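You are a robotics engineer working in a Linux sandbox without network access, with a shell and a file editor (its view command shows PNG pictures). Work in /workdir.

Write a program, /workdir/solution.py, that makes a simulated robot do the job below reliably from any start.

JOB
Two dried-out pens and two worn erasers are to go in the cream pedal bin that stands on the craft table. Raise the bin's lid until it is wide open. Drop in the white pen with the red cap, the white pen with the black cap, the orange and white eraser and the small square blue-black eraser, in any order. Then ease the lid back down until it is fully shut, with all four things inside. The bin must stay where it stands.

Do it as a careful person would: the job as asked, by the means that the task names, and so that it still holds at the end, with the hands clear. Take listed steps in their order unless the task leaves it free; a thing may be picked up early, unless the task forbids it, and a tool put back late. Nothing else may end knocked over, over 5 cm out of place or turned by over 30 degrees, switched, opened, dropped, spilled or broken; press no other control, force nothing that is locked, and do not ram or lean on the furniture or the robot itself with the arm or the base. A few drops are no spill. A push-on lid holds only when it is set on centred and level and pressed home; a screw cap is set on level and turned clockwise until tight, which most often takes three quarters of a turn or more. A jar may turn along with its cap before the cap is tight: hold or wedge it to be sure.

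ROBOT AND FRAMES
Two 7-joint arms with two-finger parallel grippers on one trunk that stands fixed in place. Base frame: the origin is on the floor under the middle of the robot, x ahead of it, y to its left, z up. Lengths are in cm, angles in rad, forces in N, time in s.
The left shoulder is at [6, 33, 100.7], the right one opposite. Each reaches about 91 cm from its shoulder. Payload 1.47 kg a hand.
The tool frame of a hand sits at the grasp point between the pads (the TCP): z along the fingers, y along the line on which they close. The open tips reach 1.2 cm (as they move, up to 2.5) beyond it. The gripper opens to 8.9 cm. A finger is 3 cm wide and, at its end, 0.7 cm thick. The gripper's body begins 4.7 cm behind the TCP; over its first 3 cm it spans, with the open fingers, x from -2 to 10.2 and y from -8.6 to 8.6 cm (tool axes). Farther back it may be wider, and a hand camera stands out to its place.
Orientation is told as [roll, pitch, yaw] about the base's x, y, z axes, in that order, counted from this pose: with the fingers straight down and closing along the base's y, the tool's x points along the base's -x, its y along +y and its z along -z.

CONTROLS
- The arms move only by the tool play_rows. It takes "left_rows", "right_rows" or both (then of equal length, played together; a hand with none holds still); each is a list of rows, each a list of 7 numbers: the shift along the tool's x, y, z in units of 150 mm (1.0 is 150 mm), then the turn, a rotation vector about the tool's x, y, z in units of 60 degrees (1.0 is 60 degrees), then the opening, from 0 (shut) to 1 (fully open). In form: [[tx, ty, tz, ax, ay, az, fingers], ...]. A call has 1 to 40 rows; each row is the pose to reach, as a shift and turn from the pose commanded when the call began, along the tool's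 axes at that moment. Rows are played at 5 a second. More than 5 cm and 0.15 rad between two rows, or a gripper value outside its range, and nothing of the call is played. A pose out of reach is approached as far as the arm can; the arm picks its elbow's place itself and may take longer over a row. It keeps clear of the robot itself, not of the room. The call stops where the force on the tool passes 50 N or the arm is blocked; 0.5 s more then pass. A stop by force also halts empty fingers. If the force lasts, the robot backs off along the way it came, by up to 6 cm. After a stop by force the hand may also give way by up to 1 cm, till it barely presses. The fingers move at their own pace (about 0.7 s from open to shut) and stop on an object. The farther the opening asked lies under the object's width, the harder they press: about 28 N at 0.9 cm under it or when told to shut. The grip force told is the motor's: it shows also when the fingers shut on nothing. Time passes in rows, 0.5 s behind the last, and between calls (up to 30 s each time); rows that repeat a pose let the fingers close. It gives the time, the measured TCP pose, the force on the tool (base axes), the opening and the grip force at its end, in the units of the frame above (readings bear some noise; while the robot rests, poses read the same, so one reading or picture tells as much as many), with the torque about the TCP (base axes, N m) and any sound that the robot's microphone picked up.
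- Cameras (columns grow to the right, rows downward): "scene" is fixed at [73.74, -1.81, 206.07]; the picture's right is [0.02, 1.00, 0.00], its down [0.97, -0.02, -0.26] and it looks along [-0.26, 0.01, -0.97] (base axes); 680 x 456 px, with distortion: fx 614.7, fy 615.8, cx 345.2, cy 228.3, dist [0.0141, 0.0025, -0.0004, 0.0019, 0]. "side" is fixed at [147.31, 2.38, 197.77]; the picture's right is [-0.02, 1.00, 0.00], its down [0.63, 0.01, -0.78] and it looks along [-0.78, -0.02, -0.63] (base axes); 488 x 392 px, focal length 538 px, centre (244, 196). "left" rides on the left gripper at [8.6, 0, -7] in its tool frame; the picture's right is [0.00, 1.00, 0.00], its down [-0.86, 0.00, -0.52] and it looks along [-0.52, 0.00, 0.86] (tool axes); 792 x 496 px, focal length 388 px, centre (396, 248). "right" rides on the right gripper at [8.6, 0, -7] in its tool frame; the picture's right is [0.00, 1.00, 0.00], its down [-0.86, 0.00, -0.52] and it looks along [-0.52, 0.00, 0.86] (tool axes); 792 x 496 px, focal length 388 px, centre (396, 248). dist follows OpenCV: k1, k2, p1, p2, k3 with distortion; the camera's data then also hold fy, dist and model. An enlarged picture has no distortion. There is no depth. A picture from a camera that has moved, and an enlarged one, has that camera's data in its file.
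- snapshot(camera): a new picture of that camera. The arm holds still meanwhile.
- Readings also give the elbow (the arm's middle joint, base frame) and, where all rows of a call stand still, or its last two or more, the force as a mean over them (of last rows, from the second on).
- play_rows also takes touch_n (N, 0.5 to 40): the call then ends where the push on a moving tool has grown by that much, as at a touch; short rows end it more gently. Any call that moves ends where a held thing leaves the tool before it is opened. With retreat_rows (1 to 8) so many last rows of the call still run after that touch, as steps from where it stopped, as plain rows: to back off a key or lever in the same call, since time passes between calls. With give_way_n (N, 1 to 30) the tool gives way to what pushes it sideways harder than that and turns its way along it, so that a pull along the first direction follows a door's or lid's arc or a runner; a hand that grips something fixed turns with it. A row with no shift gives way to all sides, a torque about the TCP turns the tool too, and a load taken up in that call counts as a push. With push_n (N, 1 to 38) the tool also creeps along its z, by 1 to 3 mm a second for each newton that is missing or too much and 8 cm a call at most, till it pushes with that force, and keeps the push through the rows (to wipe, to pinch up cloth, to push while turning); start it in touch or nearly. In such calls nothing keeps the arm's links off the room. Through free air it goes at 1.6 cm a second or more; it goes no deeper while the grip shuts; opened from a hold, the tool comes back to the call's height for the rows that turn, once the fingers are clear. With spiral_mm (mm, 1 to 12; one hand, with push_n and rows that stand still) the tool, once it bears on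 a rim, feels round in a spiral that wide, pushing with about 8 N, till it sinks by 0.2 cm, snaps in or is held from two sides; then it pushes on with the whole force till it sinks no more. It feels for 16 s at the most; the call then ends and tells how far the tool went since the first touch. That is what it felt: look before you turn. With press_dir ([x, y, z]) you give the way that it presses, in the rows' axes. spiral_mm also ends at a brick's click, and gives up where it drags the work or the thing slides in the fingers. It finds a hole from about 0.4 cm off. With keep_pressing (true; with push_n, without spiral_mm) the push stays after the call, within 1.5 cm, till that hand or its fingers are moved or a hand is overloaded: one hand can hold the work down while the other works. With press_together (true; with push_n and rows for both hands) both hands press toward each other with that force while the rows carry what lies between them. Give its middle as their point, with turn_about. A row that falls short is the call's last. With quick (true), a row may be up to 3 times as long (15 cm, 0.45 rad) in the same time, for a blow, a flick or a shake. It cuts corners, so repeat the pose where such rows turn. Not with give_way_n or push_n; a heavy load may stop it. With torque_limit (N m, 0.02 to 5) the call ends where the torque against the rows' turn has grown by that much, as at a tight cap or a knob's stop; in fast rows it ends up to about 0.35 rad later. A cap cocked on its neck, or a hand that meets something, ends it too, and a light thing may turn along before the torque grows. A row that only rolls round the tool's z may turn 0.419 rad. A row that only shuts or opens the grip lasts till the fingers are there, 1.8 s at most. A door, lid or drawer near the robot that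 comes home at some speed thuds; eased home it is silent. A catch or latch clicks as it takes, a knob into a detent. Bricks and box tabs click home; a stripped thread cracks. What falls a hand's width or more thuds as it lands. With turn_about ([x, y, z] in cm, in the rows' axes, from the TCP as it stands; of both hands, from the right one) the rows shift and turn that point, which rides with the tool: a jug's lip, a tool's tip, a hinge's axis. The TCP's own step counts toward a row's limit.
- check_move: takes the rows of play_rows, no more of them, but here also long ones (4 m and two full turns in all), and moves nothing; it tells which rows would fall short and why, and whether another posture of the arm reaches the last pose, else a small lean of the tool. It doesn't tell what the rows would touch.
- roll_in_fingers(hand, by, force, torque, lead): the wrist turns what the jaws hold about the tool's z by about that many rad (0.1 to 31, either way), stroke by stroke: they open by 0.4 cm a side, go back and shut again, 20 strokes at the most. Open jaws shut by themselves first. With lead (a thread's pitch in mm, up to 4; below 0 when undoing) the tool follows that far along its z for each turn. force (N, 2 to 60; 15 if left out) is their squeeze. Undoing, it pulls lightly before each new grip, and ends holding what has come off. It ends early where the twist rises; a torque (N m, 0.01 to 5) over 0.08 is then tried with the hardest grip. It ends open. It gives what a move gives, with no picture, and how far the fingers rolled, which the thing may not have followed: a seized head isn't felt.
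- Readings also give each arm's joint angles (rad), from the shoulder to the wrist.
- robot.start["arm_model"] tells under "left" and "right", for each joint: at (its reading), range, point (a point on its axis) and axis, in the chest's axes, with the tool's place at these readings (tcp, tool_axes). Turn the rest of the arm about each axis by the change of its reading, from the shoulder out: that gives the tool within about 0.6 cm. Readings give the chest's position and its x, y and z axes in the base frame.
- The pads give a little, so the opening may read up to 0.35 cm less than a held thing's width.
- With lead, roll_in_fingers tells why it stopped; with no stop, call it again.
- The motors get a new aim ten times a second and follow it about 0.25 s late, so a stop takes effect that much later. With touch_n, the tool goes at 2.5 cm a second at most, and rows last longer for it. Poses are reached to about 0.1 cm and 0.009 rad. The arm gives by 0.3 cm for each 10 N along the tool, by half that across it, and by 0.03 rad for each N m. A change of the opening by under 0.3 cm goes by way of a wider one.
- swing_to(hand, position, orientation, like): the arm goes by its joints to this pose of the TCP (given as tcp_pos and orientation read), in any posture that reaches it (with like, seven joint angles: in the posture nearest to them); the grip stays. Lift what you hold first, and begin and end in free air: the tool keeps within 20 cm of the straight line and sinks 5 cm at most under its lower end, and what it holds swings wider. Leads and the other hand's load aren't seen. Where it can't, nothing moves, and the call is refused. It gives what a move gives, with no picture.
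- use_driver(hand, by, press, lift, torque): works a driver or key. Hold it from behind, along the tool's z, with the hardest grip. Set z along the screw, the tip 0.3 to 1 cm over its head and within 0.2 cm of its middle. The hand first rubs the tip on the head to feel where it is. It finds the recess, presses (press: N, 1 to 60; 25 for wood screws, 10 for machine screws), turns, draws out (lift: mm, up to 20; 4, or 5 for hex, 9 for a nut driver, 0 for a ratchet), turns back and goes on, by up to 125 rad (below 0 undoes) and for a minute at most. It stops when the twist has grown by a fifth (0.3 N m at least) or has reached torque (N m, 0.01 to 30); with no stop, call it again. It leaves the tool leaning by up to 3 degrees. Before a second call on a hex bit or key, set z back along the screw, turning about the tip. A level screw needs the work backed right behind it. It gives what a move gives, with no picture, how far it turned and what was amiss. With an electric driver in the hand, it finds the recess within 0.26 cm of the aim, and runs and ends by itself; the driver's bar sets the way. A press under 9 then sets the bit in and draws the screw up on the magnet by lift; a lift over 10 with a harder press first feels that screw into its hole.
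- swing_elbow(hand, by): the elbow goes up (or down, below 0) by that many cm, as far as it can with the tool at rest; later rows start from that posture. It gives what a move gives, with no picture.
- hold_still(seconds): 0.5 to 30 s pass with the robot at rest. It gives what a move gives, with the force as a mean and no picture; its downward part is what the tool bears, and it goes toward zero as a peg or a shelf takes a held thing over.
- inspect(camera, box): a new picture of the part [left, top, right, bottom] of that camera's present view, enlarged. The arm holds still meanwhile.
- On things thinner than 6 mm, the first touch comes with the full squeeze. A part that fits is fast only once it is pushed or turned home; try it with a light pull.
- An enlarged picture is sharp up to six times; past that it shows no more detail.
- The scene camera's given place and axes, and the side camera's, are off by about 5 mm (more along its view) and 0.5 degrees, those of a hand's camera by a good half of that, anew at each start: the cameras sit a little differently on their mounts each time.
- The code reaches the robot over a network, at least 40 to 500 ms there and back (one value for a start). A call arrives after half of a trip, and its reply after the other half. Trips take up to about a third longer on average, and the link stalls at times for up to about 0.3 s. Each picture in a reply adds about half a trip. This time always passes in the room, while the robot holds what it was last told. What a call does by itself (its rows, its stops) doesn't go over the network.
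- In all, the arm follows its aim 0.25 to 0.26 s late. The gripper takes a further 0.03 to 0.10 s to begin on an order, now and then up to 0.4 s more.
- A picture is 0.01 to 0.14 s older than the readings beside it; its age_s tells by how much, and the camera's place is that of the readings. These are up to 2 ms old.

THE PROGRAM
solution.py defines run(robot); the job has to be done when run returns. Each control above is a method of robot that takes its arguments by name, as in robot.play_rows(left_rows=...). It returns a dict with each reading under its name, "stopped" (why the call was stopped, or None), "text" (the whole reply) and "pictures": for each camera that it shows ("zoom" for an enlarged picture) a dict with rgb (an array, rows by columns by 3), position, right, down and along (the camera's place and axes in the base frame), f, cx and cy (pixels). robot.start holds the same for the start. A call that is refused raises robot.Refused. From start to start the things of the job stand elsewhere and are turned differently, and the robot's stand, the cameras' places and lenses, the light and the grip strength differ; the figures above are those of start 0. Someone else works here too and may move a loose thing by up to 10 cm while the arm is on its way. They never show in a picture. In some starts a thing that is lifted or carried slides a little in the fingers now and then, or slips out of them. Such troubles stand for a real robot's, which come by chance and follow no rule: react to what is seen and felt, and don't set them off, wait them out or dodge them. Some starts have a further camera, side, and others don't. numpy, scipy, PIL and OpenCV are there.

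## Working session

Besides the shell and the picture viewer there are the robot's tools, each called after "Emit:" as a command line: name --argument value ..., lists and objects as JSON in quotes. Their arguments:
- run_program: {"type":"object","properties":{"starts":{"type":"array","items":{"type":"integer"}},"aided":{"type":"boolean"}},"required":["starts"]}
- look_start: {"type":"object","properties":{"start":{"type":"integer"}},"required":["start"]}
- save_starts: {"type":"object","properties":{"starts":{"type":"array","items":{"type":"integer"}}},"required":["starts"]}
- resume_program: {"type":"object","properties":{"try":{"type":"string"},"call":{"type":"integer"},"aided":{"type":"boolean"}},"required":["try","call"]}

Start 0 reads:
t: 0.0
left_tcp_pos: [32.71, 33.03, 122.96]
left_orientation: [-0.002, 0.0, 0.0]
left_contact_force: [0.8, 0.1, 1.4]
left_torque: [-0.02, 0.0, 0.02]
left_gripper_width: 8.86
left_grasp_force: 0.0
left_joint angles: [1.52, -0.895, -0.571, 1.693, -0.541, 2.183, -2.335]
left_elbow: [7.89, 53.11, 122.66]
right_tcp_pos: [32.69, -33.0, 122.94]
right_orientation: [0.0, 0.0, 0.0]
right_contact_force: [0.2, 1.0, -0.5]
right_torque: [0.01, 0.0, 0.01]
right_gripper_width: 8.87
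right_grasp_force: 0.1
right_joint angles: [1.054, -0.702, -0.497, 1.73, -0.349, 2.025, -2.639]
right_elbow: [0.83, -47.74, 126.03]
chest position: [0.01, -0.02, 100.7]
chest axes: [[1.0, 0.0, 0.0], [0.0, 1.0, 0.0], [0.0, 0.0, 1.0]]
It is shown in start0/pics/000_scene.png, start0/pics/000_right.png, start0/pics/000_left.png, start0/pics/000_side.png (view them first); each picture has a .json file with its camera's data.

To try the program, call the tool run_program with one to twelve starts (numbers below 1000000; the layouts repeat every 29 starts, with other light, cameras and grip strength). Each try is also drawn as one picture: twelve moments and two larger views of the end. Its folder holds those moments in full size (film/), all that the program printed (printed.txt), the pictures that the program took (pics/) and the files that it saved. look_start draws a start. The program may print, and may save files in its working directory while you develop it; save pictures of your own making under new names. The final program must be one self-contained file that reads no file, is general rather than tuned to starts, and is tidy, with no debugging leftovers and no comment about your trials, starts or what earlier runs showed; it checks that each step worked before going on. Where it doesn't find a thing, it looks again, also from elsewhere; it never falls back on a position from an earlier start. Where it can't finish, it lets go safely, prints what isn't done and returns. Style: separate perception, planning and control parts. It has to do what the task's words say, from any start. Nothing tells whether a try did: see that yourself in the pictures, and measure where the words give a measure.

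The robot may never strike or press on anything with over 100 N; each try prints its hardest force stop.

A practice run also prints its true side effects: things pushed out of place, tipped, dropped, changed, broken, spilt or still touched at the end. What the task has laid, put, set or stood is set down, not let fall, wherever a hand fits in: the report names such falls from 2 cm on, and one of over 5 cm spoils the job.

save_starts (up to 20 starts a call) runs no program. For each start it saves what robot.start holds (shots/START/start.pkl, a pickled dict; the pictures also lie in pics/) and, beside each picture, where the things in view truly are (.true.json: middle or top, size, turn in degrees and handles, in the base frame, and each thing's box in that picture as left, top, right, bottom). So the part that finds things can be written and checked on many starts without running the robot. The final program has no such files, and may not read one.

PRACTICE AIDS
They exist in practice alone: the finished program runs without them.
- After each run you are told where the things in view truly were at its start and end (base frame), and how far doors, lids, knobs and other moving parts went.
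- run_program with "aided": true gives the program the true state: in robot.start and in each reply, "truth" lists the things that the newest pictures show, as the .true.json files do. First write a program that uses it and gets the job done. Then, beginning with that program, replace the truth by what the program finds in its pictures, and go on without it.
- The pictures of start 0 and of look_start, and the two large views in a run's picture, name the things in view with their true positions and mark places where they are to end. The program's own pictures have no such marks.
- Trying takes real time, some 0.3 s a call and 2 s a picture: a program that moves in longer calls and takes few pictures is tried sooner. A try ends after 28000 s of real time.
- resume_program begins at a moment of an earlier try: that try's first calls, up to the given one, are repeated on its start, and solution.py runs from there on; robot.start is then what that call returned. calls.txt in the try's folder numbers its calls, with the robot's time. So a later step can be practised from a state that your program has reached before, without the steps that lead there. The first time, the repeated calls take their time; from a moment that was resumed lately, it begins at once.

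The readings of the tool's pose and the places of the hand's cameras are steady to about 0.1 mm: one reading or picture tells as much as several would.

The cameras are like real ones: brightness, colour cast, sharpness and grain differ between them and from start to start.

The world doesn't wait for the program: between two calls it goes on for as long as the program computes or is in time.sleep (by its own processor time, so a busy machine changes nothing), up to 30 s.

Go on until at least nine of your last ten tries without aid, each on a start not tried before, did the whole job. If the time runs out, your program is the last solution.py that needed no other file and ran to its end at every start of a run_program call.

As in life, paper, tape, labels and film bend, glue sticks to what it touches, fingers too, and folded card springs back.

```bash
cd /workdir; ls -laR . | head -60; cat start0/pics/*.json; nproc; free -g; python3 --version
```

```text
.:
total 16
drwxr-xr-x  4 agent agent 4096 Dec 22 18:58 .
drwxr-xr-x 22 root  root  4096 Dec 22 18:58 ..
drwxr-xr-x  2 agent agent 4096 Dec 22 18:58 pics
drwxr-xr-x  3 agent agent 4096 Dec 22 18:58 start0

./pics:
total 8
drwxr-xr-x 2 agent agent 4096 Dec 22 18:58 .
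drwxr-xr-x 4 agent agent 4096 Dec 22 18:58 ..

./start0:
total 12
drwxr-xr-x 3 agent agent 4096 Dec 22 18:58 .
drwxr-xr-x 4 agent agent 4096 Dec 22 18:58 ..
drwxr-xr-x 2 agent agent 4096 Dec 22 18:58 pics

./start0/pics:
total 1580
drwxr-xr-x 2 agent agent   4096 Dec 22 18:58 .
drwxr-xr-x 3 agent agent   4096 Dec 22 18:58 ..
-rw-r--r-- 1 agent agent    193 Jan  1  1970 000_left.json
-rw-r--r-- 1 agent agent 479473 Jan  1  1970 000_left.png
-rw-r--r-- 1 agent agent    195 Jan  1  1970 000_right.json
-rw-r--r-- 1 agent agent 476151 Jan  1  1970 000_right.png
-rw-r--r-- 1 agent agent    273 Jan  1  1970 000_scene.json
-rw-r--r-- 1 agent agent 382040 Jan  1  1970 000_scene.png
-rw-r--r-- 1 agent agent    196 Jan  1  1970 000_side.json
-rw-r--r-- 1 agent agent 243387 Jan  1  1970 000_side.png
{"position": [24.0, 33.04, 129.95], "right": [-0.0002, 1.0, -0.0016], "down": [0.8555, 0.001, 0.5177], "along": [0.5177, -0.0012, -0.8555], "f": 387.6, "cx": 396.0, "cy": 248.0, "age_s": 0.097}{"position": [24.03, -32.84, 130.03], "right": [0.0004, 1.0, -0.0012], "down": [0.8555, 0.0004, 0.5177], "along": [0.5177, -0.0013, -0.8555], "f": 387.6, "cx": 396.0, "cy": 248.0, "age_s": 0.099}{"position": [73.74, -1.81, 206.07], "right": [0.0221, 0.9998, 0.0], "down": [0.9661, -0.0214, -0.2573], "along": [-0.2573, 0.0057, -0.9663], "f": 614.7, "cx": 345.2, "cy": 228.3, "fy": 615.8, "dist": [0.0141, 0.0025, -0.0004, 0.0019, 0], "model": "radial", "age_s": 0.116}{"position": [147.31, 2.38, 197.77], "right": [-0.0196, 0.9998, 0.0], "down": [0.6282, 0.0123, -0.7779], "along": [-0.7778, -0.0152, -0.6284], "f": 538.5, "cx": 244.0, "cy": 196.0, "age_s": 0.083}2
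               total        used        free      shared  buff/cache   available
Mem:               3           0           3           0           0           3
Swap:              0           0           0
Python 3.13.15
```

View /workdir/start0/pics/000_scene.png

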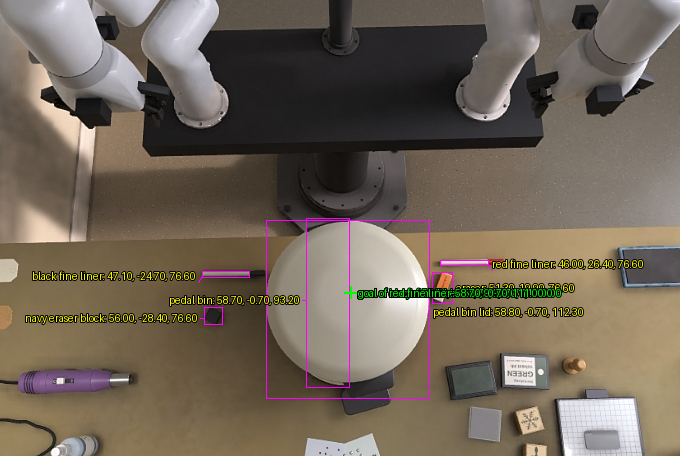

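View /workdir/start0/pics/000_side.png

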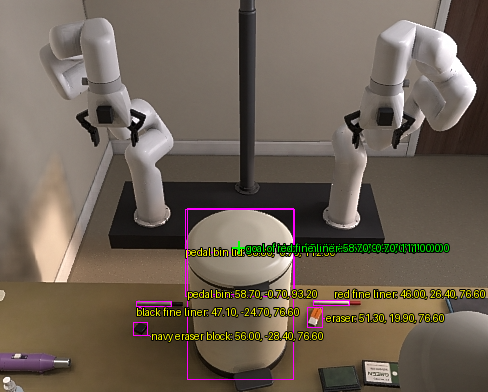

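View /workdir/start0/pics/000_left.png

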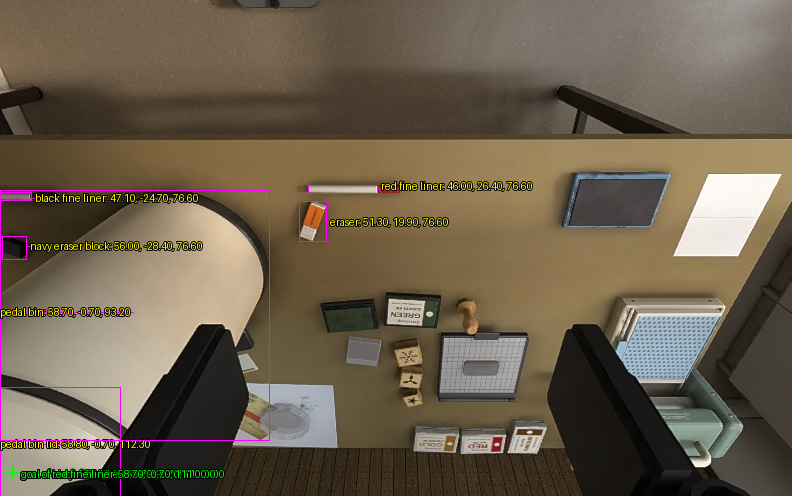

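View /workdir/start0/pics/000_right.png

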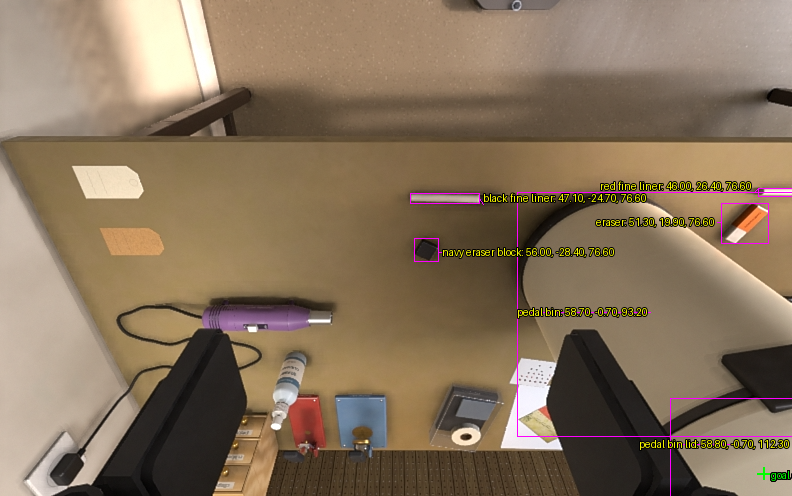

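Emit:
save_starts --starts '[0,1,2,3,4,5,6,7,8,9,10,11,12,13,14,15,16,17,18,19]'

```text
shots/0: start.pkl, pics/000_scene.true.json, pics/000_right.true.json, pics/000_left.true.json, pics/000_side.true.json
shots/1: start.pkl, pics/000_scene.true.json, pics/000_right.true.json, pics/000_left.true.json, pics/000_side.true.json
shots/2: start.pkl, pics/000_scene.true.json, pics/000_right.true.json, pics/000_left.true.json, pics/000_side.true.json
shots/3: start.pkl, pics/000_scene.true.json, pics/000_right.true.json, pics/000_left.true.json, pics/000_side.true.json
shots/4: start.pkl, pics/000_scene.true.json, pics/000_right.true.json, pics/000_left.true.json, pics/000_side.true.json
shots/5: start.pkl, pics/000_scene.true.json, pics/000_right.true.json, pics/000_left.true.json, pics/000_side.true.json
shots/6: start.pkl, pics/000_scene.true.json, pics/000_right.true.json, pics/000_left.true.json, pics/000_side.true.json
shots/7: start.pkl, pics/000_scene.true.json, pics/000_right.true.json, pics/000_left.true.json, pics/000_side.true.json
shots/8: start.pkl, pics/000_scene.true.json, pics/000_right.true.json, pics/000_left.true.json, pics/000_side.true.json
shots/9: start.pkl, pics/000_scene.true.json, pics/000_right.true.json, pics/000_left.true.json, pics/000_side.true.json
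shots/10: start.pkl, pics/000_scene.true.json, pics/000_right.true.json, pics/000_left.true.json, pics/000_side.true.json
shots/11: start.pkl, pics/000_scene.true.json, pics/000_right.true.json, pics/000_left.true.json, pics/000_side.true.json
shots/12: start.pkl, pics/000_scene.true.json, pics/000_right.true.json, pics/000_left.true.json, pics/000_side.true.json
shots/13: start.pkl, pics/000_scene.true.json, pics/000_right.true.json, pics/000_left.true.json, pics/000_side.true.json
shots/14: start.pkl, pics/000_scene.true.json, pics/000_right.true.json, pics/000_left.true.json, pics/000_side.true.json
shots/15: start.pkl, pics/000_scene.true.json, pics/000_right.true.json, pics/000_left.true.json, pics/000_side.true.json
shots/16: start.pkl, pics/000_scene.true.json, pics/000_right.true.json, pics/000_left.true.json, pics/000_side.true.json
shots/17: start.pkl, pics/000_scene.true.json, pics/000_right.true.json, pics/000_left.true.json, pics/000_side.true.json
shots/18: start.pkl, pics/000_scene.true.json, pics/000_right.true.json, pics/000_left.true.json, pics/000_side.true.json
shots/19: start.pkl, pics/000_scene.true.json, pics/000_right.true.json, pics/000_left.true.json, pics/000_side.true.json
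```

```bash
cd /workdir; ls shots/0 shots/0/pics; for c in scene left side; do cat shots/0/pics/000_$c.true.json; echo; done; python3 -c "
import pickle
s=pickle.load(open('shots/0/start.pkl','rb'))
for k,v in s.items():
    if k=='pictures':
        for c,p in v.items(): print(c,{a:(b if a!='rgb' else b.shape) for a,b in p.items()})
    else: print(k,repr(v))
"; pip list 2>/dev/null
```

```text
shots/0:
pics
start.pkl

shots/0/pics:
000_left.json
000_left.png
000_left.true.json
000_right.json
000_right.png
000_right.true.json
000_scene.json
000_scene.png
000_scene.true.json
000_side.json
000_side.png
000_side.true.json
{"time_s": 0.0, "things": [{"name": "pedal bin lid", "centre": [58.8, -0.7, 112.3], "handles": [[72.0, 2.5, 111.1]], "moves": "turns", "axis": [0.23, -0.97, 0.0], "pivot": [46.5, -3.6, 110.9], "now": -0.0, "shut_open": [0.0, 94.0], "box": [266, 220, 429, 398]}, {"name": "eraser", "centre": [51.3, 19.9, 76.6], "size": [6.2, 2.2, 1.2], "yaw": -24.0, "tilt": 0, "foot_top_z": [76.0, 77.2], "box": [432, 272, 452, 303]}, {"name": "pedal bin", "centre": [58.7, -0.7, 93.2], "size": [25.0, 25.0, 34.5], "yaw": 103.0, "tilt": 0, "foot_top_z": [76.0, 110.5], "box": [306, 218, 349, 387]}, {"name": "navy eraser block", "centre": [56.0, -28.4, 76.6], "size": [2.8, 2.8, 1.2], "yaw": 63.0, "tilt": 0, "foot_top_z": [76.0, 77.2], "box": [204, 307, 222, 324]}, {"name": "black fine liner", "centre": [47.1, -24.7, 76.6], "size": [1.1, 1.1, 12.7], "yaw": 0.0, "tilt": 90, "foot_top_z": [75.9, 77.3], "box": [202, 271, 249, 277]}, {"name": "red fine liner", "centre": [46.0, 26.4, 76.6], "size": [1.1, 1.1, 12.7], "yaw": 0.0, "tilt": 90, "foot_top_z": [75.8, 77.4], "box": [440, 260, 488, 265]}]}
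{"time_s": 0.0, "things": [{"name": "pedal bin lid", "centre": [58.8, -0.7, 112.3], "handles": [[72.0, 2.5, 111.1]], "moves": "turns", "axis": [0.23, -0.97, 0.0], "pivot": [46.5, -3.6, 110.9], "now": -0.0, "shut_open": [0.0, 94.0], "box": [0, 387, 120, 496]}, {"name": "eraser", "centre": [51.3, 19.9, 76.6], "size": [6.2, 2.2, 1.2], "yaw": -24.0, "tilt": 0, "foot_top_z": [76.0, 77.2], "box": [299, 201, 326, 241]}, {"name": "pedal bin", "centre": [58.7, -0.7, 93.2], "size": [25.0, 25.0, 34.5], "yaw": 103.0, "tilt": 0, "foot_top_z": [76.0, 110.5], "box": [0, 190, 269, 440]}, {"name": "navy eraser block", "centre": [56.0, -28.4, 76.6], "size": [2.8, 2.8, 1.2], "yaw": 63.0, "tilt": 0, "foot_top_z": [76.0, 77.2], "box": [2, 236, 26, 259]}, {"name": "black fine liner", "centre": [47.1, -24.7, 76.6], "size": [1.1, 1.1, 12.7], "yaw": 0.0, "tilt": 90, "foot_top_z": [75.9, 77.3], "box": [0, 192, 31, 200]}, {"name": "red fine liner", "centre": [46.0, 26.4, 76.6], "size": [1.1, 1.1, 12.7], "yaw": 0.0, "tilt": 90, "foot_top_z": [75.8, 77.4], "box": [308, 185, 377, 193]}]}
{"time_s": 0.0, "things": [{"name": "pedal bin lid", "centre": [58.8, -0.7, 112.3], "handles": [[72.0, 2.5, 111.1]], "moves": "turns", "axis": [0.23, -0.97, 0.0], "pivot": [46.5, -3.6, 110.9], "now": -0.0, "shut_open": [0.0, 94.0], "box": [185, 209, 294, 296]}, {"name": "eraser", "centre": [51.3, 19.9, 76.6], "size": [6.2, 2.2, 1.2], "yaw": -24.0, "tilt": 0, "foot_top_z": [76.0, 77.2], "box": [307, 307, 322, 327]}, {"name": "pedal bin", "centre": [58.7, -0.7, 93.2], "size": [25.0, 25.0, 34.5], "yaw": 103.0, "tilt": 0, "foot_top_z": [76.0, 110.5], "box": [187, 208, 293, 379]}, {"name": "navy eraser block", "centre": [56.0, -28.4, 76.6], "size": [2.8, 2.8, 1.2], "yaw": 63.0, "tilt": 0, "foot_top_z": [76.0, 77.2], "box":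 [133, 322, 147, 335]}, {"name": "black fine liner", "centre": [47.1, -24.7, 76.6], "size": [1.1, 1.1, 12.7], "yaw": 0.0, "tilt": 90, "foot_top_z": [75.9, 77.3], "box": [136, 301, 171, 306]}, {"name": "red fine liner", "centre": [46.0, 26.4, 76.6], "size": [1.1, 1.1, 12.7], "yaw": 0.0, "tilt": 90, "foot_top_z": [75.8, 77.4], "box": [313, 300, 349, 305]}]}
stopped None
text 't: 0.0\nleft_tcp_pos: [32.71, 33.03, 122.96]\nleft_orientation: [-0.002, 0.0, 0.0]\nleft_contact_force: [0.8, 0.1, 1.4]\nleft_torque: [-0.02, 0.0, 0.02]\nleft_gripper_width: 8.86\nleft_grasp_force: 0.0\nleft_joint angles: [1.52, -0.895, -0.571, 1.693, -0.541, 2.183, -2.335]\nleft_elbow: [7.89, 53.11, 122.66]\nright_tcp_pos: [32.69, -33.0, 122.94]\nright_orientation: [0.0, 0.0, 0.0]\nright_contact_force: [0.2, 1.0, -0.5]\nright_torque: [0.01, 0.0, 0.01]\nright_gripper_width: 8.87\nright_grasp_force: 0.1\nright_joint angles: [1.054, -0.702, -0.497, 1.73, -0.349, 2.025, -2.639]\nright_elbow: [0.83, -47.74, 126.03]\nchest position: [0.01, -0.02, 100.7]\nchest axes: [[1.0, 0.0, 0.0], [0.0, 1.0, 0.0], [0.0, 0.0, 1.0]]'
t 0.0
left_tcp_pos [32.71, 33.03, 122.96]
left_orientation [-0.002, 0.0, 0.0]
left_contact_force [0.8, 0.1, 1.4]
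left_torque [-0.02, 0.0, 0.02]
left_gripper_width 8.86
left_grasp_force 0.0
left_joint angles [1.52, -0.895, -0.571, 1.693, -0.541, 2.183, -2.335]
left_elbow [7.89, 53.11, 122.66]
right_tcp_pos [32.69, -33.0, 122.94]
right_orientation [0.0, 0.0, 0.0]
right_contact_force [0.2, 1.0, -0.5]
right_torque [0.01, 0.0, 0.01]
right_gripper_width 8.87
right_grasp_force 0.1
right_joint angles [1.054, -0.702, -0.497, 1.73, -0.349, 2.025, -2.639]
right_elbow [0.83, -47.74, 126.03]
chest position [0.01, -0.02, 100.7]
chest axes [[1.0, 0.0, 0.0], [0.0, 1.0, 0.0], [0.0, 0.0, 1.0]]
scene {'position': array([ 73.74,  -1.81, 206.07]), 'right': array([0.0221, 0.9998, 0.    ]), 'down': array([ 0.9661, -0.0214, -0.2573]), 'along': array([-0.2573,  0.0057, -0.9663]), 'f': 614.7, 'cx': 345.2, 'cy': 228.3, 'fy': 615.8, 'dist': array([ 0.0141,  0.0025, -0.0004,  0.0019,  0.    ]), 'model': 'radial', 'age_s': 0.116, 'rgb': (456, 680, 3)}
right {'position': array([ 24.03, -32.84, 130.03]), 'right': array([ 4.0e-04,  1.0e+00, -1.2e-03]), 'down': array([8.555e-01, 4.000e-04, 5.177e-01]), 'along': array([ 0.5177, -0.0013, -0.8555]), 'f': 387.6, 'cx': 396.0, 'cy': 248.0, 'age_s': 0.099, 'rgb': (496, 792, 3)}
left {'position': array([ 24.  ,  33.04, 129.95]), 'right': array([-2.0e-04,  1.0e+00, -1.6e-03]), 'down': array([0.8555, 0.001 , 0.5177]), 'along': array([ 0.5177, -0.0012, -0.8555]), 'f': 387.6, 'cx': 396.0, 'cy': 248.0, 'age_s': 0.097, 'rgb': (496, 792, 3)}
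side {'position': array([147.31,   2.38, 197.77]), 'right': array([-0.0196,  0.9998,  0.    ]), 'down': array([ 0.6282,  0.0123, -0.7779]), 'along': array([-0.7778, -0.0152, -0.6284]), 'f': 538.5, 'cx': 244.0, 'cy': 196.0, 'age_s': 0.083, 'rgb': (392, 488, 3)}
arm_model {'left': {'at': [1.51966, -0.895, -0.57002, 1.69314, -0.54053, 2.18306, -2.33508], 'range': [[-3.05433, 3.05433], [-2.02458, 2.05949], [-3.05433, 3.05433], [-0.05236, 3.15905], [-3.05433, 3.05433], [-1.65806, 3.10669], [-3.05433, 3.05433]], 'point': [[6.0, 33.0, 0.0], [6.0, 33.0, 0.0], [4.83, 55.83, 18.33], [7.8, 53.21, 21.78], [27.43, 38.54, 46.92], [27.43, 38.54, 46.92], [32.7, 33.05, 37.23]], 'axis': [[0.0, 0.0, -1.0], [0.9987, 0.0512, 0.0], [0.0399, -0.7792, -0.6255], [0.8236, 0.3802, -0.421], [-0.5665, 0.5897, -0.5756], [0.7213, 0.6926, -0.0002], [-0.0006, 0.001, 1.0]], 'slides': [False, False, False, False, False, False, False], 'tcp': [32.71, 33.03, 22.25], 'tool_axes': [[-1.0, -0.0008, -0.0006], [-0.0008, 1.0, -0.001], [0.0006, -0.001, -1.0]]}, 'right': {'at': [1.05366, -0.7011, -0.49724, 1.73049, -0.34994, 2.02476, -2.63929], 'range': [[-3.05433, 3.05433], [-2.02458, 2.05949], [-3.05433, 3.05433], [-0.05236, 3.15905], [-3.05433, 3.05433], [-1.65806, 3.10669], [-3.05433, 3.05433]], 'point': [[6.0, -33.0, 0.0], [6.0, -33.0, 0.0], [-3.34, -49.43, 22.39], [0.58, -47.6, 25.36], [26.04, -36.64, 46.92], [26.04, -36.64, 46.92], [32.7, -32.99, 37.22]], 'axis': [[0.0, 0.0, 1.0], [-0.8693, 0.4944, 0.0], [-0.3189, -0.5608, 0.7641], [-0.5839, 0.7513, 0.3077], [0.7878, 0.4327, 0.4383], [-0.4813, 0.8766, -0.0005], [0.0, -0.0005, -1.0]], 'slides': [False, False, False, False, False, False, False], 'tcp': [32.7, -33.0, 22.24], 'tool_axes': [[-1.0, 0.0003, 0.0], [0.0003, 1.0, -0.0005], [0.0, -0.0005, -1.0]]}}
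```

Emit:
save_starts --starts '[20,21,22,23,24,25,26,27,28,29,30,31,32,33,34,35,36,37,38,39]'

```text
shots/20: start.pkl, pics/000_scene.true.json, pics/000_right.true.json, pics/000_left.true.json, pics/000_side.true.json
shots/21: start.pkl, pics/000_scene.true.json, pics/000_right.true.json, pics/000_left.true.json, pics/000_side.true.json
shots/22: start.pkl, pics/000_scene.true.json, pics/000_right.true.json, pics/000_left.true.json, pics/000_side.true.json
shots/23: start.pkl, pics/000_scene.true.json, pics/000_right.true.json, pics/000_left.true.json, pics/000_side.true.json
shots/24: start.pkl, pics/000_scene.true.json, pics/000_right.true.json, pics/000_left.true.json, pics/000_side.true.json
shots/25: start.pkl, pics/000_scene.true.json, pics/000_right.true.json, pics/000_left.true.json, pics/000_side.true.json
shots/26: start.pkl, pics/000_scene.true.json, pics/000_right.true.json, pics/000_left.true.json, pics/000_side.true.json
shots/27: start.pkl, pics/000_scene.true.json, pics/000_right.true.json, pics/000_left.true.json, pics/000_side.true.json
shots/28: start.pkl, pics/000_scene.true.json, pics/000_right.true.json, pics/000_left.true.json, pics/000_side.true.json
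shots/29: start.pkl, pics/000_scene.true.json, pics/000_right.true.json, pics/000_left.true.json, pics/000_side.true.json
shots/30: start.pkl, pics/000_scene.true.json, pics/000_right.true.json, pics/000_left.true.json, pics/000_side.true.json
shots/31: start.pkl, pics/000_scene.true.json, pics/000_right.true.json, pics/000_left.true.json, pics/000_side.true.json
shots/32: start.pkl, pics/000_scene.true.json, pics/000_right.true.json, pics/000_left.true.json, pics/000_side.true.json
shots/33: start.pkl, pics/000_scene.true.json, pics/000_right.true.json, pics/000_left.true.json, pics/000_side.true.json
shots/34: start.pkl, pics/000_scene.true.json, pics/000_right.true.json, pics/000_left.true.json, pics/000_side.true.json
shots/35: start.pkl, pics/000_scene.true.json, pics/000_right.true.json, pics/000_left.true.json, pics/000_side.true.json
shots/36: start.pkl, pics/000_scene.true.json, pics/000_right.true.json, pics/000_left.true.json, pics/000_side.true.json
shots/37: start.pkl, pics/000_scene.true.json, pics/000_right.true.json, pics/000_left.true.json, pics/000_side.true.json
shots/38: start.pkl, pics/000_scene.true.json, pics/000_right.true.json, pics/000_left.true.json, pics/000_side.true.json
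shots/39: start.pkl, pics/000_scene.true.json, pics/000_right.true.json, pics/000_left.true.json, pics/000_side.true.json
```

```bash
cd /workdir; cat > tab.py <<'E'
import json,glob,pickle,sys,numpy as np
def truth(s):
    T={}
    for f in glob.glob(f'shots/{s}/pics/*.true.json'):
        for t in json.load(open(f))['things']: T[t['name']]=t
    return T
if __name__=='__main__':
  for s in range(int(sys.argv[1]),int(sys.argv[2])):
    T=truth(s); st=pickle.load(open(f'shots/{s}/start.pkl','rb'))
    l=T['pedal bin lid'];b=T['pedal bin']
    print(s,list(st['pictures']),st['left_tcp_pos'],st['chest position'],'bin',b['centre'],b['size'],b['yaw'],'h',l['handles'],'piv',l['pivot'],l['shut_open'])
    print('     ',[(n[:5],t['centre'],t.get('yaw')) for n,t in sorted(T.items()) if 'bin' not in n])
E
python3 tab.py 0 40
```

```text
0 ['scene', 'right', 'left', 'side'] [32.71, 33.03, 122.96] [0.01, -0.02, 100.7] bin [58.7, -0.7, 93.2] [25.0, 25.0, 34.5] 103.0 h [[72.0, 2.5, 111.1]] piv [46.5, -3.6, 110.9] [0.0, 94.0]
      [('black', [47.1, -24.7, 76.6], 0.0), ('erase', [51.3, 19.9, 76.6], -24.0), ('navy ', [56.0, -28.4, 76.6], 63.0), ('red f', [46.0, 26.4, 76.6], 0.0)]
1 ['scene', 'right', 'left', 'side'] [32.7, 33.03, 122.95] [-0.01, -0.0, 100.68] bin [58.8, -10.8, 93.2] [25.0, 25.0, 34.5] 87.0 h [[72.5, -11.4, 111.1]] piv [46.3, -10.2, 110.9] [0.0, 94.0]
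      [('black', [42.1, -39.7, 76.6], 0.0), ('erase', [45.5, 26.2, 76.6], 66.0), ('navy ', [36.6, -27.6, 76.6], 168.0), ('red f', [41.0, 11.4, 76.6], 0.0)]
2 ['scene', 'right', 'left', 'side'] [32.72, 33.03, 122.95] [-0.01, -0.01, 100.7] bin [57.7, 1.2, 93.2] [25.0, 25.0, 34.5] 88.0 h [[71.4, 0.7, 111.1]] piv [45.2, 1.6, 110.9] [0.0, 94.0]
      [('black', [47.1, -24.7, 76.6], 0.0), ('erase', [59.1, 32.6, 76.6], 172.0), ('navy ', [54.7, -32.6, 76.6], 27.0), ('red f', [46.0, 26.4, 76.6], 0.0)]
3 ['scene', 'right', 'left', 'side'] [32.69, 33.04, 122.95] [0.0, -0.0, 100.7] bin [53.8, 4.9, 93.2] [25.0, 25.0, 34.5] -85.0 h [[40.2, 3.7, 111.1]] piv [66.3, 6.0, 110.9] [0.0, 94.0]
      [('black', [37.1, -19.7, 76.6], 0.0), ('erase', [44.4, 42.0, 76.6], 177.0), ('navy ', [45.9, -31.1, 76.6], 143.0), ('red f', [36.0, 31.4, 76.6], 0.0)]
4 ['scene', 'right', 'left', 'side'] [32.72, 33.03, 122.96] [-0.0, 0.0, 100.71] bin [51.1, -0.4, 93.2] [25.0, 25.0, 34.5] 0.0 h [[51.1, -14.1, 111.1]] piv [51.1, 12.1, 110.9] [0.0, 94.0]
      [('black', [32.1, -24.7, 76.6], 0.0), ('erase', [41.4, 34.3, 76.6], 127.0), ('navy ', [42.6, -19.9, 76.6], -39.0), ('red f', [31.0, 26.4, 76.6], 0.0)]
5 ['scene', 'right', 'left', 'side'] [32.72, 33.03, 122.96] [-0.0, -0.01, 100.69] bin [53.3, -11.2, 93.2] [25.0, 25.0, 34.5] -83.0 h [[39.7, -12.8, 111.1]] piv [65.7, -9.7, 110.9] [0.0, 94.0]
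      [('black', [37.1, -24.7, 76.6], 0.0), ('erase', [44.9, 31.3, 76.6], -4.0), ('navy ', [56.4, -34.4, 76.6], 66.0), ('red f', [36.0, 26.4, 76.6], 0.0)]
6 ['scene', 'right', 'left', 'side'] [32.71, 32.99, 122.95] [0.01, 0.02, 100.7] bin [50.8, -4.7, 93.2] [25.0, 25.0, 34.5] 9.0 h [[53.0, -18.2, 111.1]] piv [48.8, 7.6, 110.9] [0.0, 94.0]
      [('black', [37.1, -29.7, 76.6], 0.0), ('erase', [32.0, -0.7, 76.6], 151.0), ('navy ', [42.8, -28.7, 76.6], -174.0), ('red f', [36.0, 21.4, 76.6], 0.0)]
7 ['scene', 'right', 'left', 'side'] [32.71, 33.04, 122.94] [0.01, -0.02, 100.71] bin [56.4, -1.4, 93.2] [25.0, 25.0, 34.5] 87.0 h [[70.1, -2.0, 111.1]] piv [43.9, -0.8, 110.9] [0.0, 94.0]
      [('black', [37.1, -24.7, 76.6], 0.0), ('erase', [48.1, 24.5, 76.6], -116.0), ('navy ', [53.9, -36.1, 76.6], 130.0), ('red f', [36.0, 26.4, 76.6], 0.0)]
8 ['scene', 'right', 'left', 'side'] [32.7, 32.99, 122.95] [0.0, -0.01, 100.68] bin [56.8, -6.1, 93.2] [25.0, 25.0, 34.5] 103.0 h [[70.1, -2.9, 111.1]] piv [44.6, -9.0, 110.9] [0.0, 94.0]
      [('black', [42.1, -29.7, 76.6], 0.0), ('erase', [43.8, 36.0, 76.6], 78.0), ('navy ', [60.3, -41.4, 76.6], 173.0), ('red f', [41.0, 21.4, 76.6], 0.0)]
9 ['scene', 'right', 'left', 'side'] [32.7, 33.05, 122.95] [-0.0, -0.02, 100.7] bin [51.8, -11.6, 93.2] [25.0, 25.0, 34.5] -1.0 h [[51.5, -25.3, 111.1]] piv [52.1, 0.9, 110.9] [0.0, 94.0]
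      [('black', [32.1, -24.7, 76.6], 0.0), ('erase', [37.4, 33.4, 76.6], 83.0), ('navy ', [38.5, -32.4, 76.6], 81.0), ('red f', [31.0, 26.4, 76.6], 0.0)]
10 ['scene', 'right', 'left', 'side'] [32.69, 33.02, 122.95] [0.01, -0.0, 100.7] bin [49.8, -10.4, 93.2] [25.0, 25.0, 34.5] -165.0 h [[46.3, 2.8, 111.1]] piv [53.0, -22.5, 110.9] [0.0, 94.0]
      [('black', [32.1, -24.7, 76.6], 0.0), ('erase', [43.4, 10.4, 76.6], -7.0), ('navy ', [28.5, -36.4, 76.6], -156.0), ('red f', [31.0, 26.4, 76.6], 0.0)]
11 ['scene', 'right', 'left', 'side'] [32.7, 33.0, 122.97] [-0.0, 0.01, 100.7] bin [55.8, -14.4, 93.2] [25.0, 25.0, 34.5] 9.0 h [[58.0, -27.9, 111.1]] piv [53.8, -2.1, 110.9] [0.0, 94.0]
      [('black', [37.1, -29.7, 76.6], 0.0), ('erase', [46.2, 7.7, 76.6], 75.0), ('navy ', [46.5, -45.1, 76.6], -165.0), ('red f', [36.0, 21.4, 76.6], 0.0)]
12 ['scene', 'right', 'left', 'side'] [32.72, 32.99, 122.97] [0.01, -0.0, 100.7] bin [54.4, -2.0, 93.2] [25.0, 25.0, 34.5] -12.0 h [[51.5, -15.4, 111.1]] piv [57.1, 10.2, 110.9] [0.0, 94.0]
      [('black', [37.1, -29.7, 76.6], 0.0), ('erase', [46.6, 25.5, 76.6], -134.0), ('navy ', [43.1, -38.1, 76.6], 33.0), ('red f', [36.0, 21.4, 76.6], 0.0)]
13 ['scene', 'right', 'left', 'side'] [32.72, 33.04, 122.97] [0.01, -0.0, 100.69] bin [49.8, -1.0, 93.2] [25.0, 25.0, 34.5] -173.0 h [[48.2, 12.6, 111.1]] piv [51.2, -13.4, 110.9] [0.0, 94.0]
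      [('black', [32.1, -24.7, 76.6], 0.0), ('erase', [43.7, 31.2, 76.6], -63.0), ('navy ', [35.5, -36.4, 76.6], 89.0), ('red f', [31.0, 26.4, 76.6], 0.0)]
14 ['scene', 'right', 'left', 'side'] [32.71, 33.05, 122.95] [-0.01, -0.0, 100.7] bin [59.1, -6.4, 93.2] [25.0, 25.0, 34.5] 95.0 h [[72.7, -5.1, 111.1]] piv [46.7, -7.6, 110.9] [0.0, 94.0]
      [('black', [42.1, -19.7, 76.6], 0.0), ('erase', [40.4, 21.8, 76.6], 9.0), ('navy ', [60.2, -31.8, 76.6], 90.0), ('red f', [41.0, 31.4, 76.6], 0.0)]
15 ['scene', 'right', 'left', 'side'] [32.7, 33.03, 122.97] [-0.02, -0.01, 100.69] bin [58.7, 2.4, 93.2] [25.0, 25.0, 34.5] 83.0 h [[72.3, 0.7, 111.1]] piv [46.3, 3.9, 110.9] [0.0, 94.0]
      [('black', [42.1, -19.7, 76.6], 0.0), ('erase', [40.7, 22.2, 76.6], -1.0), ('navy ', [51.0, -23.7, 76.6], 94.0), ('red f', [41.0, 31.4, 76.6], 0.0)]
16 ['scene', 'right', 'left', 'side'] [32.71, 33.04, 122.97] [-0.01, -0.0, 100.7] bin [65.0, -5.0, 93.2] [25.0, 25.0, 34.5] -90.0 h [[51.3, -5.0, 111.1]] piv [77.5, -5.0, 110.9] [0.0, 94.0]
      [('black', [47.1, -24.7, 76.6], 0.0), ('erase', [46.6, 8.8, 76.6], 153.0), ('navy ', [45.0, -13.6, 76.6], -72.0), ('red f', [46.0, 26.4, 76.6], 0.0)]
17 ['scene', 'right', 'left', 'side'] [32.71, 33.01, 122.95] [0.01, -0.01, 100.72] bin [60.0, -30.0, 93.2] [25.0, 25.0, 34.5] -90.0 h [[46.3, -30.0, 111.1]] piv [72.5, -30.0, 110.9] [0.0, 94.0]
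      [('black', [42.1, -49.7, 76.6], 0.0), ('erase', [63.5, -13.4, 76.6], 17.0), ('navy ', [47.1, -51.5, 76.6], 123.0), ('pedal', [45.0, -30.0, 79.9], None), ('red f', [41.0, 1.4, 76.6], 0.0)]
18 ['scene', 'right', 'left', 'side'] [32.72, 33.02, 122.94] [-0.0, -0.02, 100.7] bin [48.4, -0.8, 93.2] [25.0, 25.0, 34.5] -8.0 h [[46.5, -14.4, 111.1]] piv [50.2, 11.6, 110.9] [0.0, 94.0]
      [('black', [37.1, -24.7, 76.6], 0.0), ('erase', [47.6, 40.0, 76.6], -116.0), ('navy ', [41.8, -42.5, 76.6], 84.0), ('red f', [36.0, 26.4, 76.6], 0.0)]
19 ['scene', 'right', 'left', 'side'] [32.71, 33.04, 122.94] [-0.01, -0.0, 100.69] bin [58.3, 7.1, 93.2] [25.0, 25.0, 34.5] 178.0 h [[58.9, 20.8, 111.1]] piv [57.8, -5.4, 110.9] [0.0, 94.0]
      [('black', [57.1, -14.7, 76.6], 0.0), ('erase', [67.9, 23.6, 76.6], 175.0), ('navy ', [65.8, -30.3, 76.6], 62.0), ('red f', [56.0, 36.4, 76.6], 0.0)]
20 ['scene', 'right', 'left', 'side'] [32.71, 33.04, 122.95] [-0.0, -0.02, 100.68] bin [62.0, 10.1, 93.2] [25.0, 25.0, 34.5] 105.0 h [[75.2, 13.6, 111.1]] piv [49.9, 6.9, 110.9] [0.0, 94.0]
      [('black', [47.1, -14.7, 76.6], 0.0), ('erase', [41.5, 20.5, 76.6], -135.0), ('navy ', [46.2, -24.2, 76.6], 108.0), ('red f', [46.0, 36.4, 76.6], 0.0)]
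21 ['scene', 'right', 'left', 'side'] [32.69, 33.04, 122.95] [0.01, -0.0, 100.71] bin [52.9, 5.7, 93.2] [25.0, 25.0, 34.5] -173.0 h [[51.1, 19.3, 111.1]] piv [54.5, -6.7, 110.9] [0.0, 94.0]
      [('black', [37.1, -19.7, 76.6], 0.0), ('erase', [45.8, 41.6, 76.6], 58.0), ('navy ', [43.7, -23.3, 76.6], 13.0), ('red f', [36.0, 31.4, 76.6], 0.0)]
22 ['scene', 'right', 'left', 'side'] [32.71, 33.03, 122.97] [-0.0, -0.0, 100.69] bin [43.6, 4.8, 93.2] [25.0, 25.0, 34.5] 178.0 h [[44.1, 18.5, 111.1]] piv [43.2, -7.7, 110.9] [0.0, 94.0]
      [('black', [37.1, -19.7, 76.6], 0.0), ('erase', [43.7, 28.8, 76.6], -151.0), ('navy ', [49.7, -33.6, 76.6], -78.0), ('red f', [36.0, 31.4, 76.6], 0.0)]
23 ['scene', 'right', 'left', 'side'] [32.7, 33.04, 122.96] [-0.01, 0.0, 100.7] bin [52.9, -1.2, 93.2] [25.0, 25.0, 34.5] -2.0 h [[52.5, -14.9, 111.1]] piv [53.2, 11.3, 110.9] [0.0, 94.0]
      [('black', [37.1, -24.7, 76.6], 0.0), ('erase', [46.9, 16.5, 76.6], 110.0), ('navy ', [36.7, -37.0, 76.6], -71.0), ('red f', [36.0, 26.4, 76.6], 0.0)]
24 ['scene', 'right', 'left', 'side'] [32.71, 33.04, 122.95] [-0.0, -0.02, 100.7] bin [45.8, 5.8, 93.2] [25.0, 25.0, 34.5] -161.0 h [[41.4, 18.8, 111.1]] piv [49.8, -6.0, 110.9] [0.0, 94.0]
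      [('black', [37.1, -19.7, 76.6], 0.0), ('erase', [45.4, 42.7, 76.6], 13.0), ('navy ', [45.5, -35.2, 76.6], -143.0), ('red f', [36.0, 31.4, 76.6], 0.0)]
25 ['scene', 'right', 'left', 'side'] [32.71, 33.03, 122.95] [-0.01, -0.0, 100.71] bin [56.8, -11.8, 93.2] [25.0, 25.0, 34.5] 3.0 h [[57.5, -25.5, 111.1]] piv [56.2, 0.7, 110.9] [0.0, 94.0]
      [('black', [47.1, -34.7, 76.6], 0.0), ('erase', [60.6, 29.9, 76.6], -30.0), ('navy ', [68.5, -35.5, 76.6], 39.0), ('red f', [46.0, 16.4, 76.6], 0.0)]
26 ['scene', 'right', 'left', 'side'] [32.71, 33.04, 122.95] [0.01, -0.0, 100.69] bin [67.0, -1.0, 93.2] [25.0, 25.0, 34.5] 93.0 h [[80.7, -0.3, 111.1]] piv [54.5, -1.6, 110.9] [0.0, 94.0]
      [('black', [47.1, -24.7, 76.6], 0.0), ('erase', [44.2, 11.0, 76.6], -80.0), ('navy ', [57.6, -27.4, 76.6], -130.0), ('red f', [46.0, 26.4, 76.6], 0.0)]
27 ['scene', 'right', 'left', 'side'] [32.7, 33.03, 122.96] [-0.0, -0.0, 100.7] bin [58.9, 2.8, 93.2] [25.0, 25.0, 34.5] -3.0 h [[58.1, -10.9, 111.1]] piv [59.7, 15.3, 110.9] [0.0, 94.0]
      [('black', [42.1, -19.7, 76.6], 0.0), ('erase', [50.6, 28.5, 76.6], -15.0), ('navy ', [36.6, -7.1, 76.6], -4.0), ('red f', [41.0, 31.4, 76.6], 0.0)]
28 ['scene', 'right', 'left', 'side'] [32.72, 33.02, 122.96] [-0.0, 0.01, 100.71] bin [62.9, 4.6, 93.2] [25.0, 25.0, 34.5] 76.0 h [[76.2, 1.4, 111.1]] piv [50.8, 7.5, 110.9] [0.0, 94.0]
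      [('black', [52.1, -19.7, 76.6], 0.0), ('erase', [57.7, 24.3, 76.6], 65.0), ('navy ', [62.2, -33.1, 76.6], 55.0), ('red f', [51.0, 31.4, 76.6], 0.0)]
29 ['scene', 'right', 'left', 'side'] [32.72, 33.04, 122.96] [-0.01, -0.01, 100.69] bin [58.7, -0.7, 93.2] [25.0, 25.0, 34.5] 103.0 h [[72.0, 2.5, 111.1]] piv [46.5, -3.6, 110.9] [0.0, 94.0]
      [('black', [47.1, -24.7, 76.6], 0.0), ('erase', [51.3, 19.9, 76.6], -24.0), ('navy ', [56.0, -28.4, 76.6], 63.0), ('red f', [46.0, 26.4, 76.6], 0.0)]
30 ['scene', 'right', 'left', 'side'] [32.72, 33.02, 122.96] [-0.02, 0.0, 100.71] bin [58.8, -10.8, 93.2] [25.0, 25.0, 34.5] 87.0 h [[72.5, -11.4, 111.1]] piv [46.3, -10.2, 110.9] [0.0, 94.0]
      [('black', [42.1, -39.7, 76.6], 0.0), ('erase', [45.5, 26.2, 76.6], 66.0), ('navy ', [36.6, -27.6, 76.6], 168.0), ('red f', [41.0, 11.4, 76.6], 0.0)]
31 ['scene', 'right', 'left', 'side'] [32.7, 33.04, 122.97] [-0.01, -0.01, 100.7] bin [57.7, 1.2, 93.2] [25.0, 25.0, 34.5] 88.0 h [[71.4, 0.7, 111.1]] piv [45.2, 1.6, 110.9] [0.0, 94.0]
      [('black', [47.1, -24.7, 76.6], 0.0), ('erase', [59.1, 32.6, 76.6], 172.0), ('navy ', [54.7, -32.6, 76.6], 27.0), ('red f', [46.0, 26.4, 76.6], 0.0)]
32 ['scene', 'right', 'left', 'side'] [32.71, 33.03, 122.95] [-0.03, -0.01, 100.71] bin [53.8, 4.9, 93.2] [25.0, 25.0, 34.5] -85.0 h [[40.2, 3.7, 111.1]] piv [66.3, 6.0, 110.9] [0.0, 94.0]
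      [('black', [37.1, -19.7, 76.6], 0.0), ('erase', [44.4, 42.0, 76.6], 177.0), ('navy ', [45.9, -31.1, 76.6], 143.0), ('red f', [36.0, 31.4, 76.6], 0.0)]
33 ['scene', 'right', 'left', 'side'] [32.7, 33.03, 122.96] [0.01, 0.01, 100.69] bin [51.1, -0.4, 93.2] [25.0, 25.0, 34.5] 0.0 h [[51.1, -14.1, 111.1]] piv [51.1, 12.1, 110.9] [0.0, 94.0]
      [('black', [32.1, -24.7, 76.6], 0.0), ('erase', [41.4, 34.3, 76.6], 127.0), ('navy ', [42.6, -19.9, 76.6], -39.0), ('red f', [31.0, 26.4, 76.6], 0.0)]
34 ['scene', 'right', 'left', 'side'] [32.72, 33.02, 122.95] [-0.01, -0.02, 100.7] bin [53.3, -11.2, 93.2] [25.0, 25.0, 34.5] -83.0 h [[39.7, -12.8, 111.1]] piv [65.7, -9.7, 110.9] [0.0, 94.0]
      [('black', [37.1, -24.7, 76.6], 0.0), ('erase', [44.9, 31.3, 76.6], -4.0), ('navy ', [56.4, -34.4, 76.6], 66.0), ('red f', [36.0, 26.4, 76.6], 0.0)]
35 ['scene', 'right', 'left', 'side'] [32.68, 33.0, 122.96] [0.01, -0.0, 100.72] bin [50.8, -4.7, 93.2] [25.0, 25.0, 34.5] 9.0 h [[53.0, -18.2, 111.1]] piv [48.8, 7.6, 110.9] [0.0, 94.0]
      [('black', [37.1, -29.7, 76.6], 0.0), ('erase', [32.0, -0.7, 76.6], 151.0), ('navy ', [42.8, -28.7, 76.6], -174.0), ('red f', [36.0, 21.4, 76.6], 0.0)]
36 ['scene', 'right', 'left', 'side'] [32.72, 33.02, 122.95] [0.0, 0.01, 100.7] bin [56.4, -1.4, 93.2] [25.0, 25.0, 34.5] 87.0 h [[70.1, -2.0, 111.1]] piv [43.9, -0.8, 110.9] [0.0, 94.0]
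      [('black', [37.1, -24.7, 76.6], 0.0), ('erase', [48.1, 24.5, 76.6], -116.0), ('navy ', [53.9, -36.1, 76.6], 130.0), ('red f', [36.0, 26.4, 76.6], 0.0)]
37 ['scene', 'right', 'left', 'side'] [32.7, 33.0, 122.94] [0.01, 0.0, 100.7] bin [56.8, -6.1, 93.2] [25.0, 25.0, 34.5] 103.0 h [[70.1, -2.9, 111.1]] piv [44.6, -9.0, 110.9] [0.0, 94.0]
      [('black', [42.1, -29.7, 76.6], 0.0), ('erase', [43.8, 36.0, 76.6], 78.0), ('navy ', [60.3, -41.4, 76.6], 173.0), ('red f', [41.0, 21.4, 76.6], 0.0)]
38 ['scene', 'right', 'left', 'side'] [32.71, 33.03, 122.93] [0.01, 0.0, 100.69] bin [51.8, -11.6, 93.2] [25.0, 25.0, 34.5] -1.0 h [[51.5, -25.3, 111.1]] piv [52.1, 0.9, 110.9] [0.0, 94.0]
      [('black', [32.1, -24.7, 76.6], 0.0), ('erase', [37.4, 33.4, 76.6], 83.0), ('navy ', [38.5, -32.4, 76.6], 81.0), ('red f', [31.0, 26.4, 76.6], 0.0)]
39 ['scene', 'right', 'left', 'side'] [32.71, 33.04, 122.95] [0.01, -0.01, 100.72] bin [49.8, -10.4, 93.2] [25.0, 25.0, 34.5] -165.0 h [[46.3, 2.8, 111.1]] piv [53.0, -22.5, 110.9] [0.0, 94.0]
      [('black', [32.1, -24.7, 76.6], 0.0), ('erase', [43.4, 10.4, 76.6], -7.0), ('navy ', [28.5, -36.4, 76.6], -156.0), ('red f', [31.0, 26.4, 76.6], 0.0)]
```

```bash
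cd /workdir; mkdir -p view; cat > mont.py <<'E'
import sys,cv2,numpy as np
def mont(ims,cols,scale=1.0,labels=None):
    h=max(i.shape[0] for i in ims);w=max(i.shape[1] for i in ims)
    rows=(len(ims)+cols-1)//cols
    M=np.zeros((rows*h,cols*w,3),np.uint8)
    for k,i in enumerate(ims):
        i=i.copy()
        if labels: cv2.putText(i,str(labels[k]),(5,20),0,0.7,(0,255,0),2)
        M[k//cols*h:k//cols*h+i.shape[0],k%cols*w:k%cols*w+i.shape[1]]=i
    return cv2.resize(M,None,fx=scale,fy=scale,interpolation=cv2.INTER_AREA) if scale!=1 else M
if __name__=='__main__':
    out,cols,scale=sys.argv[1],int(sys.argv[2]),float(sys.argv[3])
    fs=sys.argv[4:]
    cv2.imwrite(out,mont([cv2.imread(f) for f in fs],cols,scale,[f.replace('shots/','').replace('/pics/',' ').split('/')[-1][:-4] for f in fs]))
E
python3 mont.py view/a.png 3 0.9 shots/{1,2,3,4,5,6,7,8,9}/pics/000_scene.png
python3 mont.py view/b.png 3 0.9 shots/{10,11,12,13,14,15,16,17,18}/pics/000_scene.png
python3 mont.py view/c.png 3 0.9 shots/{19,20,21,22,24,25,26,27,28}/pics/000_scene.png
cat shots/17/pics/*.true.json | tr '}' '\n' | grep -i pedal
```

```text
{"time_s": 0.0, "things": [{"name": "pedal bin lid", "centre": [59.9, -30.0, 112.3], "handles": [[46.3, -30.0, 111.1]], "moves": "turns", "axis": [0.0, 1.0, 0.0], "pivot": [72.5, -30.0, 110.9], "now": -0.0, "shut_open": [0.0, 94.0]
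, {"name": "pedal bin", "centre": [60.0, -30.0, 93.2], "size": [25.0, 25.0, 34.5], "yaw": -90.0, "tilt": 0, "foot_top_z": [76.0, 110.5], "box": [0, 194, 98, 387]
, {"name": "pedal", "centre": [45.0, -30.0, 79.9], "handles": [[44.7, -30.0, 80.4]], "moves": "turns", "axis": [0.0, -1.0, 0.0], "pivot": [69.5, -30.0, 79.6], "now": -0.0, "shut_open": [0.0, 6.0]
{"time_s": 0.0, "things": [{"name": "pedal bin lid", "centre": [59.9, -30.0, 112.3], "handles": [[46.3, -30.0, 111.1]], "moves": "turns", "axis": [0.0, 1.0, 0.0], "pivot": [72.5, -30.0, 110.9], "now": -0.0, "shut_open": [0.0, 94.0], "box": [289, 375, 581, 496]
, {"name": "pedal bin", "centre": [60.0, -30.0, 93.2], "size": [25.0, 25.0, 34.5], "yaw": -90.0, "tilt": 0, "foot_top_z": [76.0, 110.5], "box": [295, 204, 562, 455]
, {"name": "pedal", "centre": [45.0, -30.0, 79.9], "handles": [[44.7, -30.0, 80.4]], "moves": "turns", "axis": [0.0, -1.0, 0.0], "pivot": [69.5, -30.0, 79.6], "now": -0.0, "shut_open": [0.0, 6.0], "box": [384, 174, 455, 210]
{"time_s": 0.0, "things": [{"name": "pedal bin lid", "centre": [59.9, -30.0, 112.3], "handles": [[46.3, -30.0, 111.1]], "moves": "turns", "axis": [0.0, 1.0, 0.0], "pivot": [72.5, -30.0, 110.9], "now": -0.0, "shut_open": [0.0, 94.0], "box": [241, 249, 362, 380]
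, {"name": "pedal bin", "centre": [60.0, -30.0, 93.2], "size": [25.0, 25.0, 34.5], "yaw": -90.0, "tilt": 0, "foot_top_z": [76.0, 110.5], "box": [314, 351, 353, 380]
, {"name": "pedal", "centre": [45.0, -30.0, 79.9], "handles": [[44.7, -30.0, 80.4]], "moves": "turns", "axis": [0.0, -1.0, 0.0], "pivot": [69.5, -30.0, 79.6], "now": -0.0, "shut_open": [0.0, 6.0]
{"time_s": 0.0, "things": [{"name": "pedal bin lid", "centre": [59.9, -30.0, 112.3], "handles": [[46.3, -30.0, 111.1]], "moves": "turns", "axis": [0.0, 1.0, 0.0], "pivot": [72.5, -30.0, 110.9], "now": -0.0, "shut_open": [0.0, 94.0], "box": [125, 211, 230, 298]
, {"name": "pedal bin", "centre": [60.0, -30.0, 93.2], "size": [25.0, 25.0, 34.5], "yaw": -90.0, "tilt": 0, "foot_top_z": [76.0, 110.5], "box": [129, 264, 232, 377]
, {"name": "pedal", "centre": [45.0, -30.0, 79.9], "handles": [[44.7, -30.0, 80.4]], "moves": "turns", "axis": [0.0, -1.0, 0.0], "pivot": [69.5, -30.0, 79.6], "now": -0.0, "shut_open": [0.0, 6.0]
```

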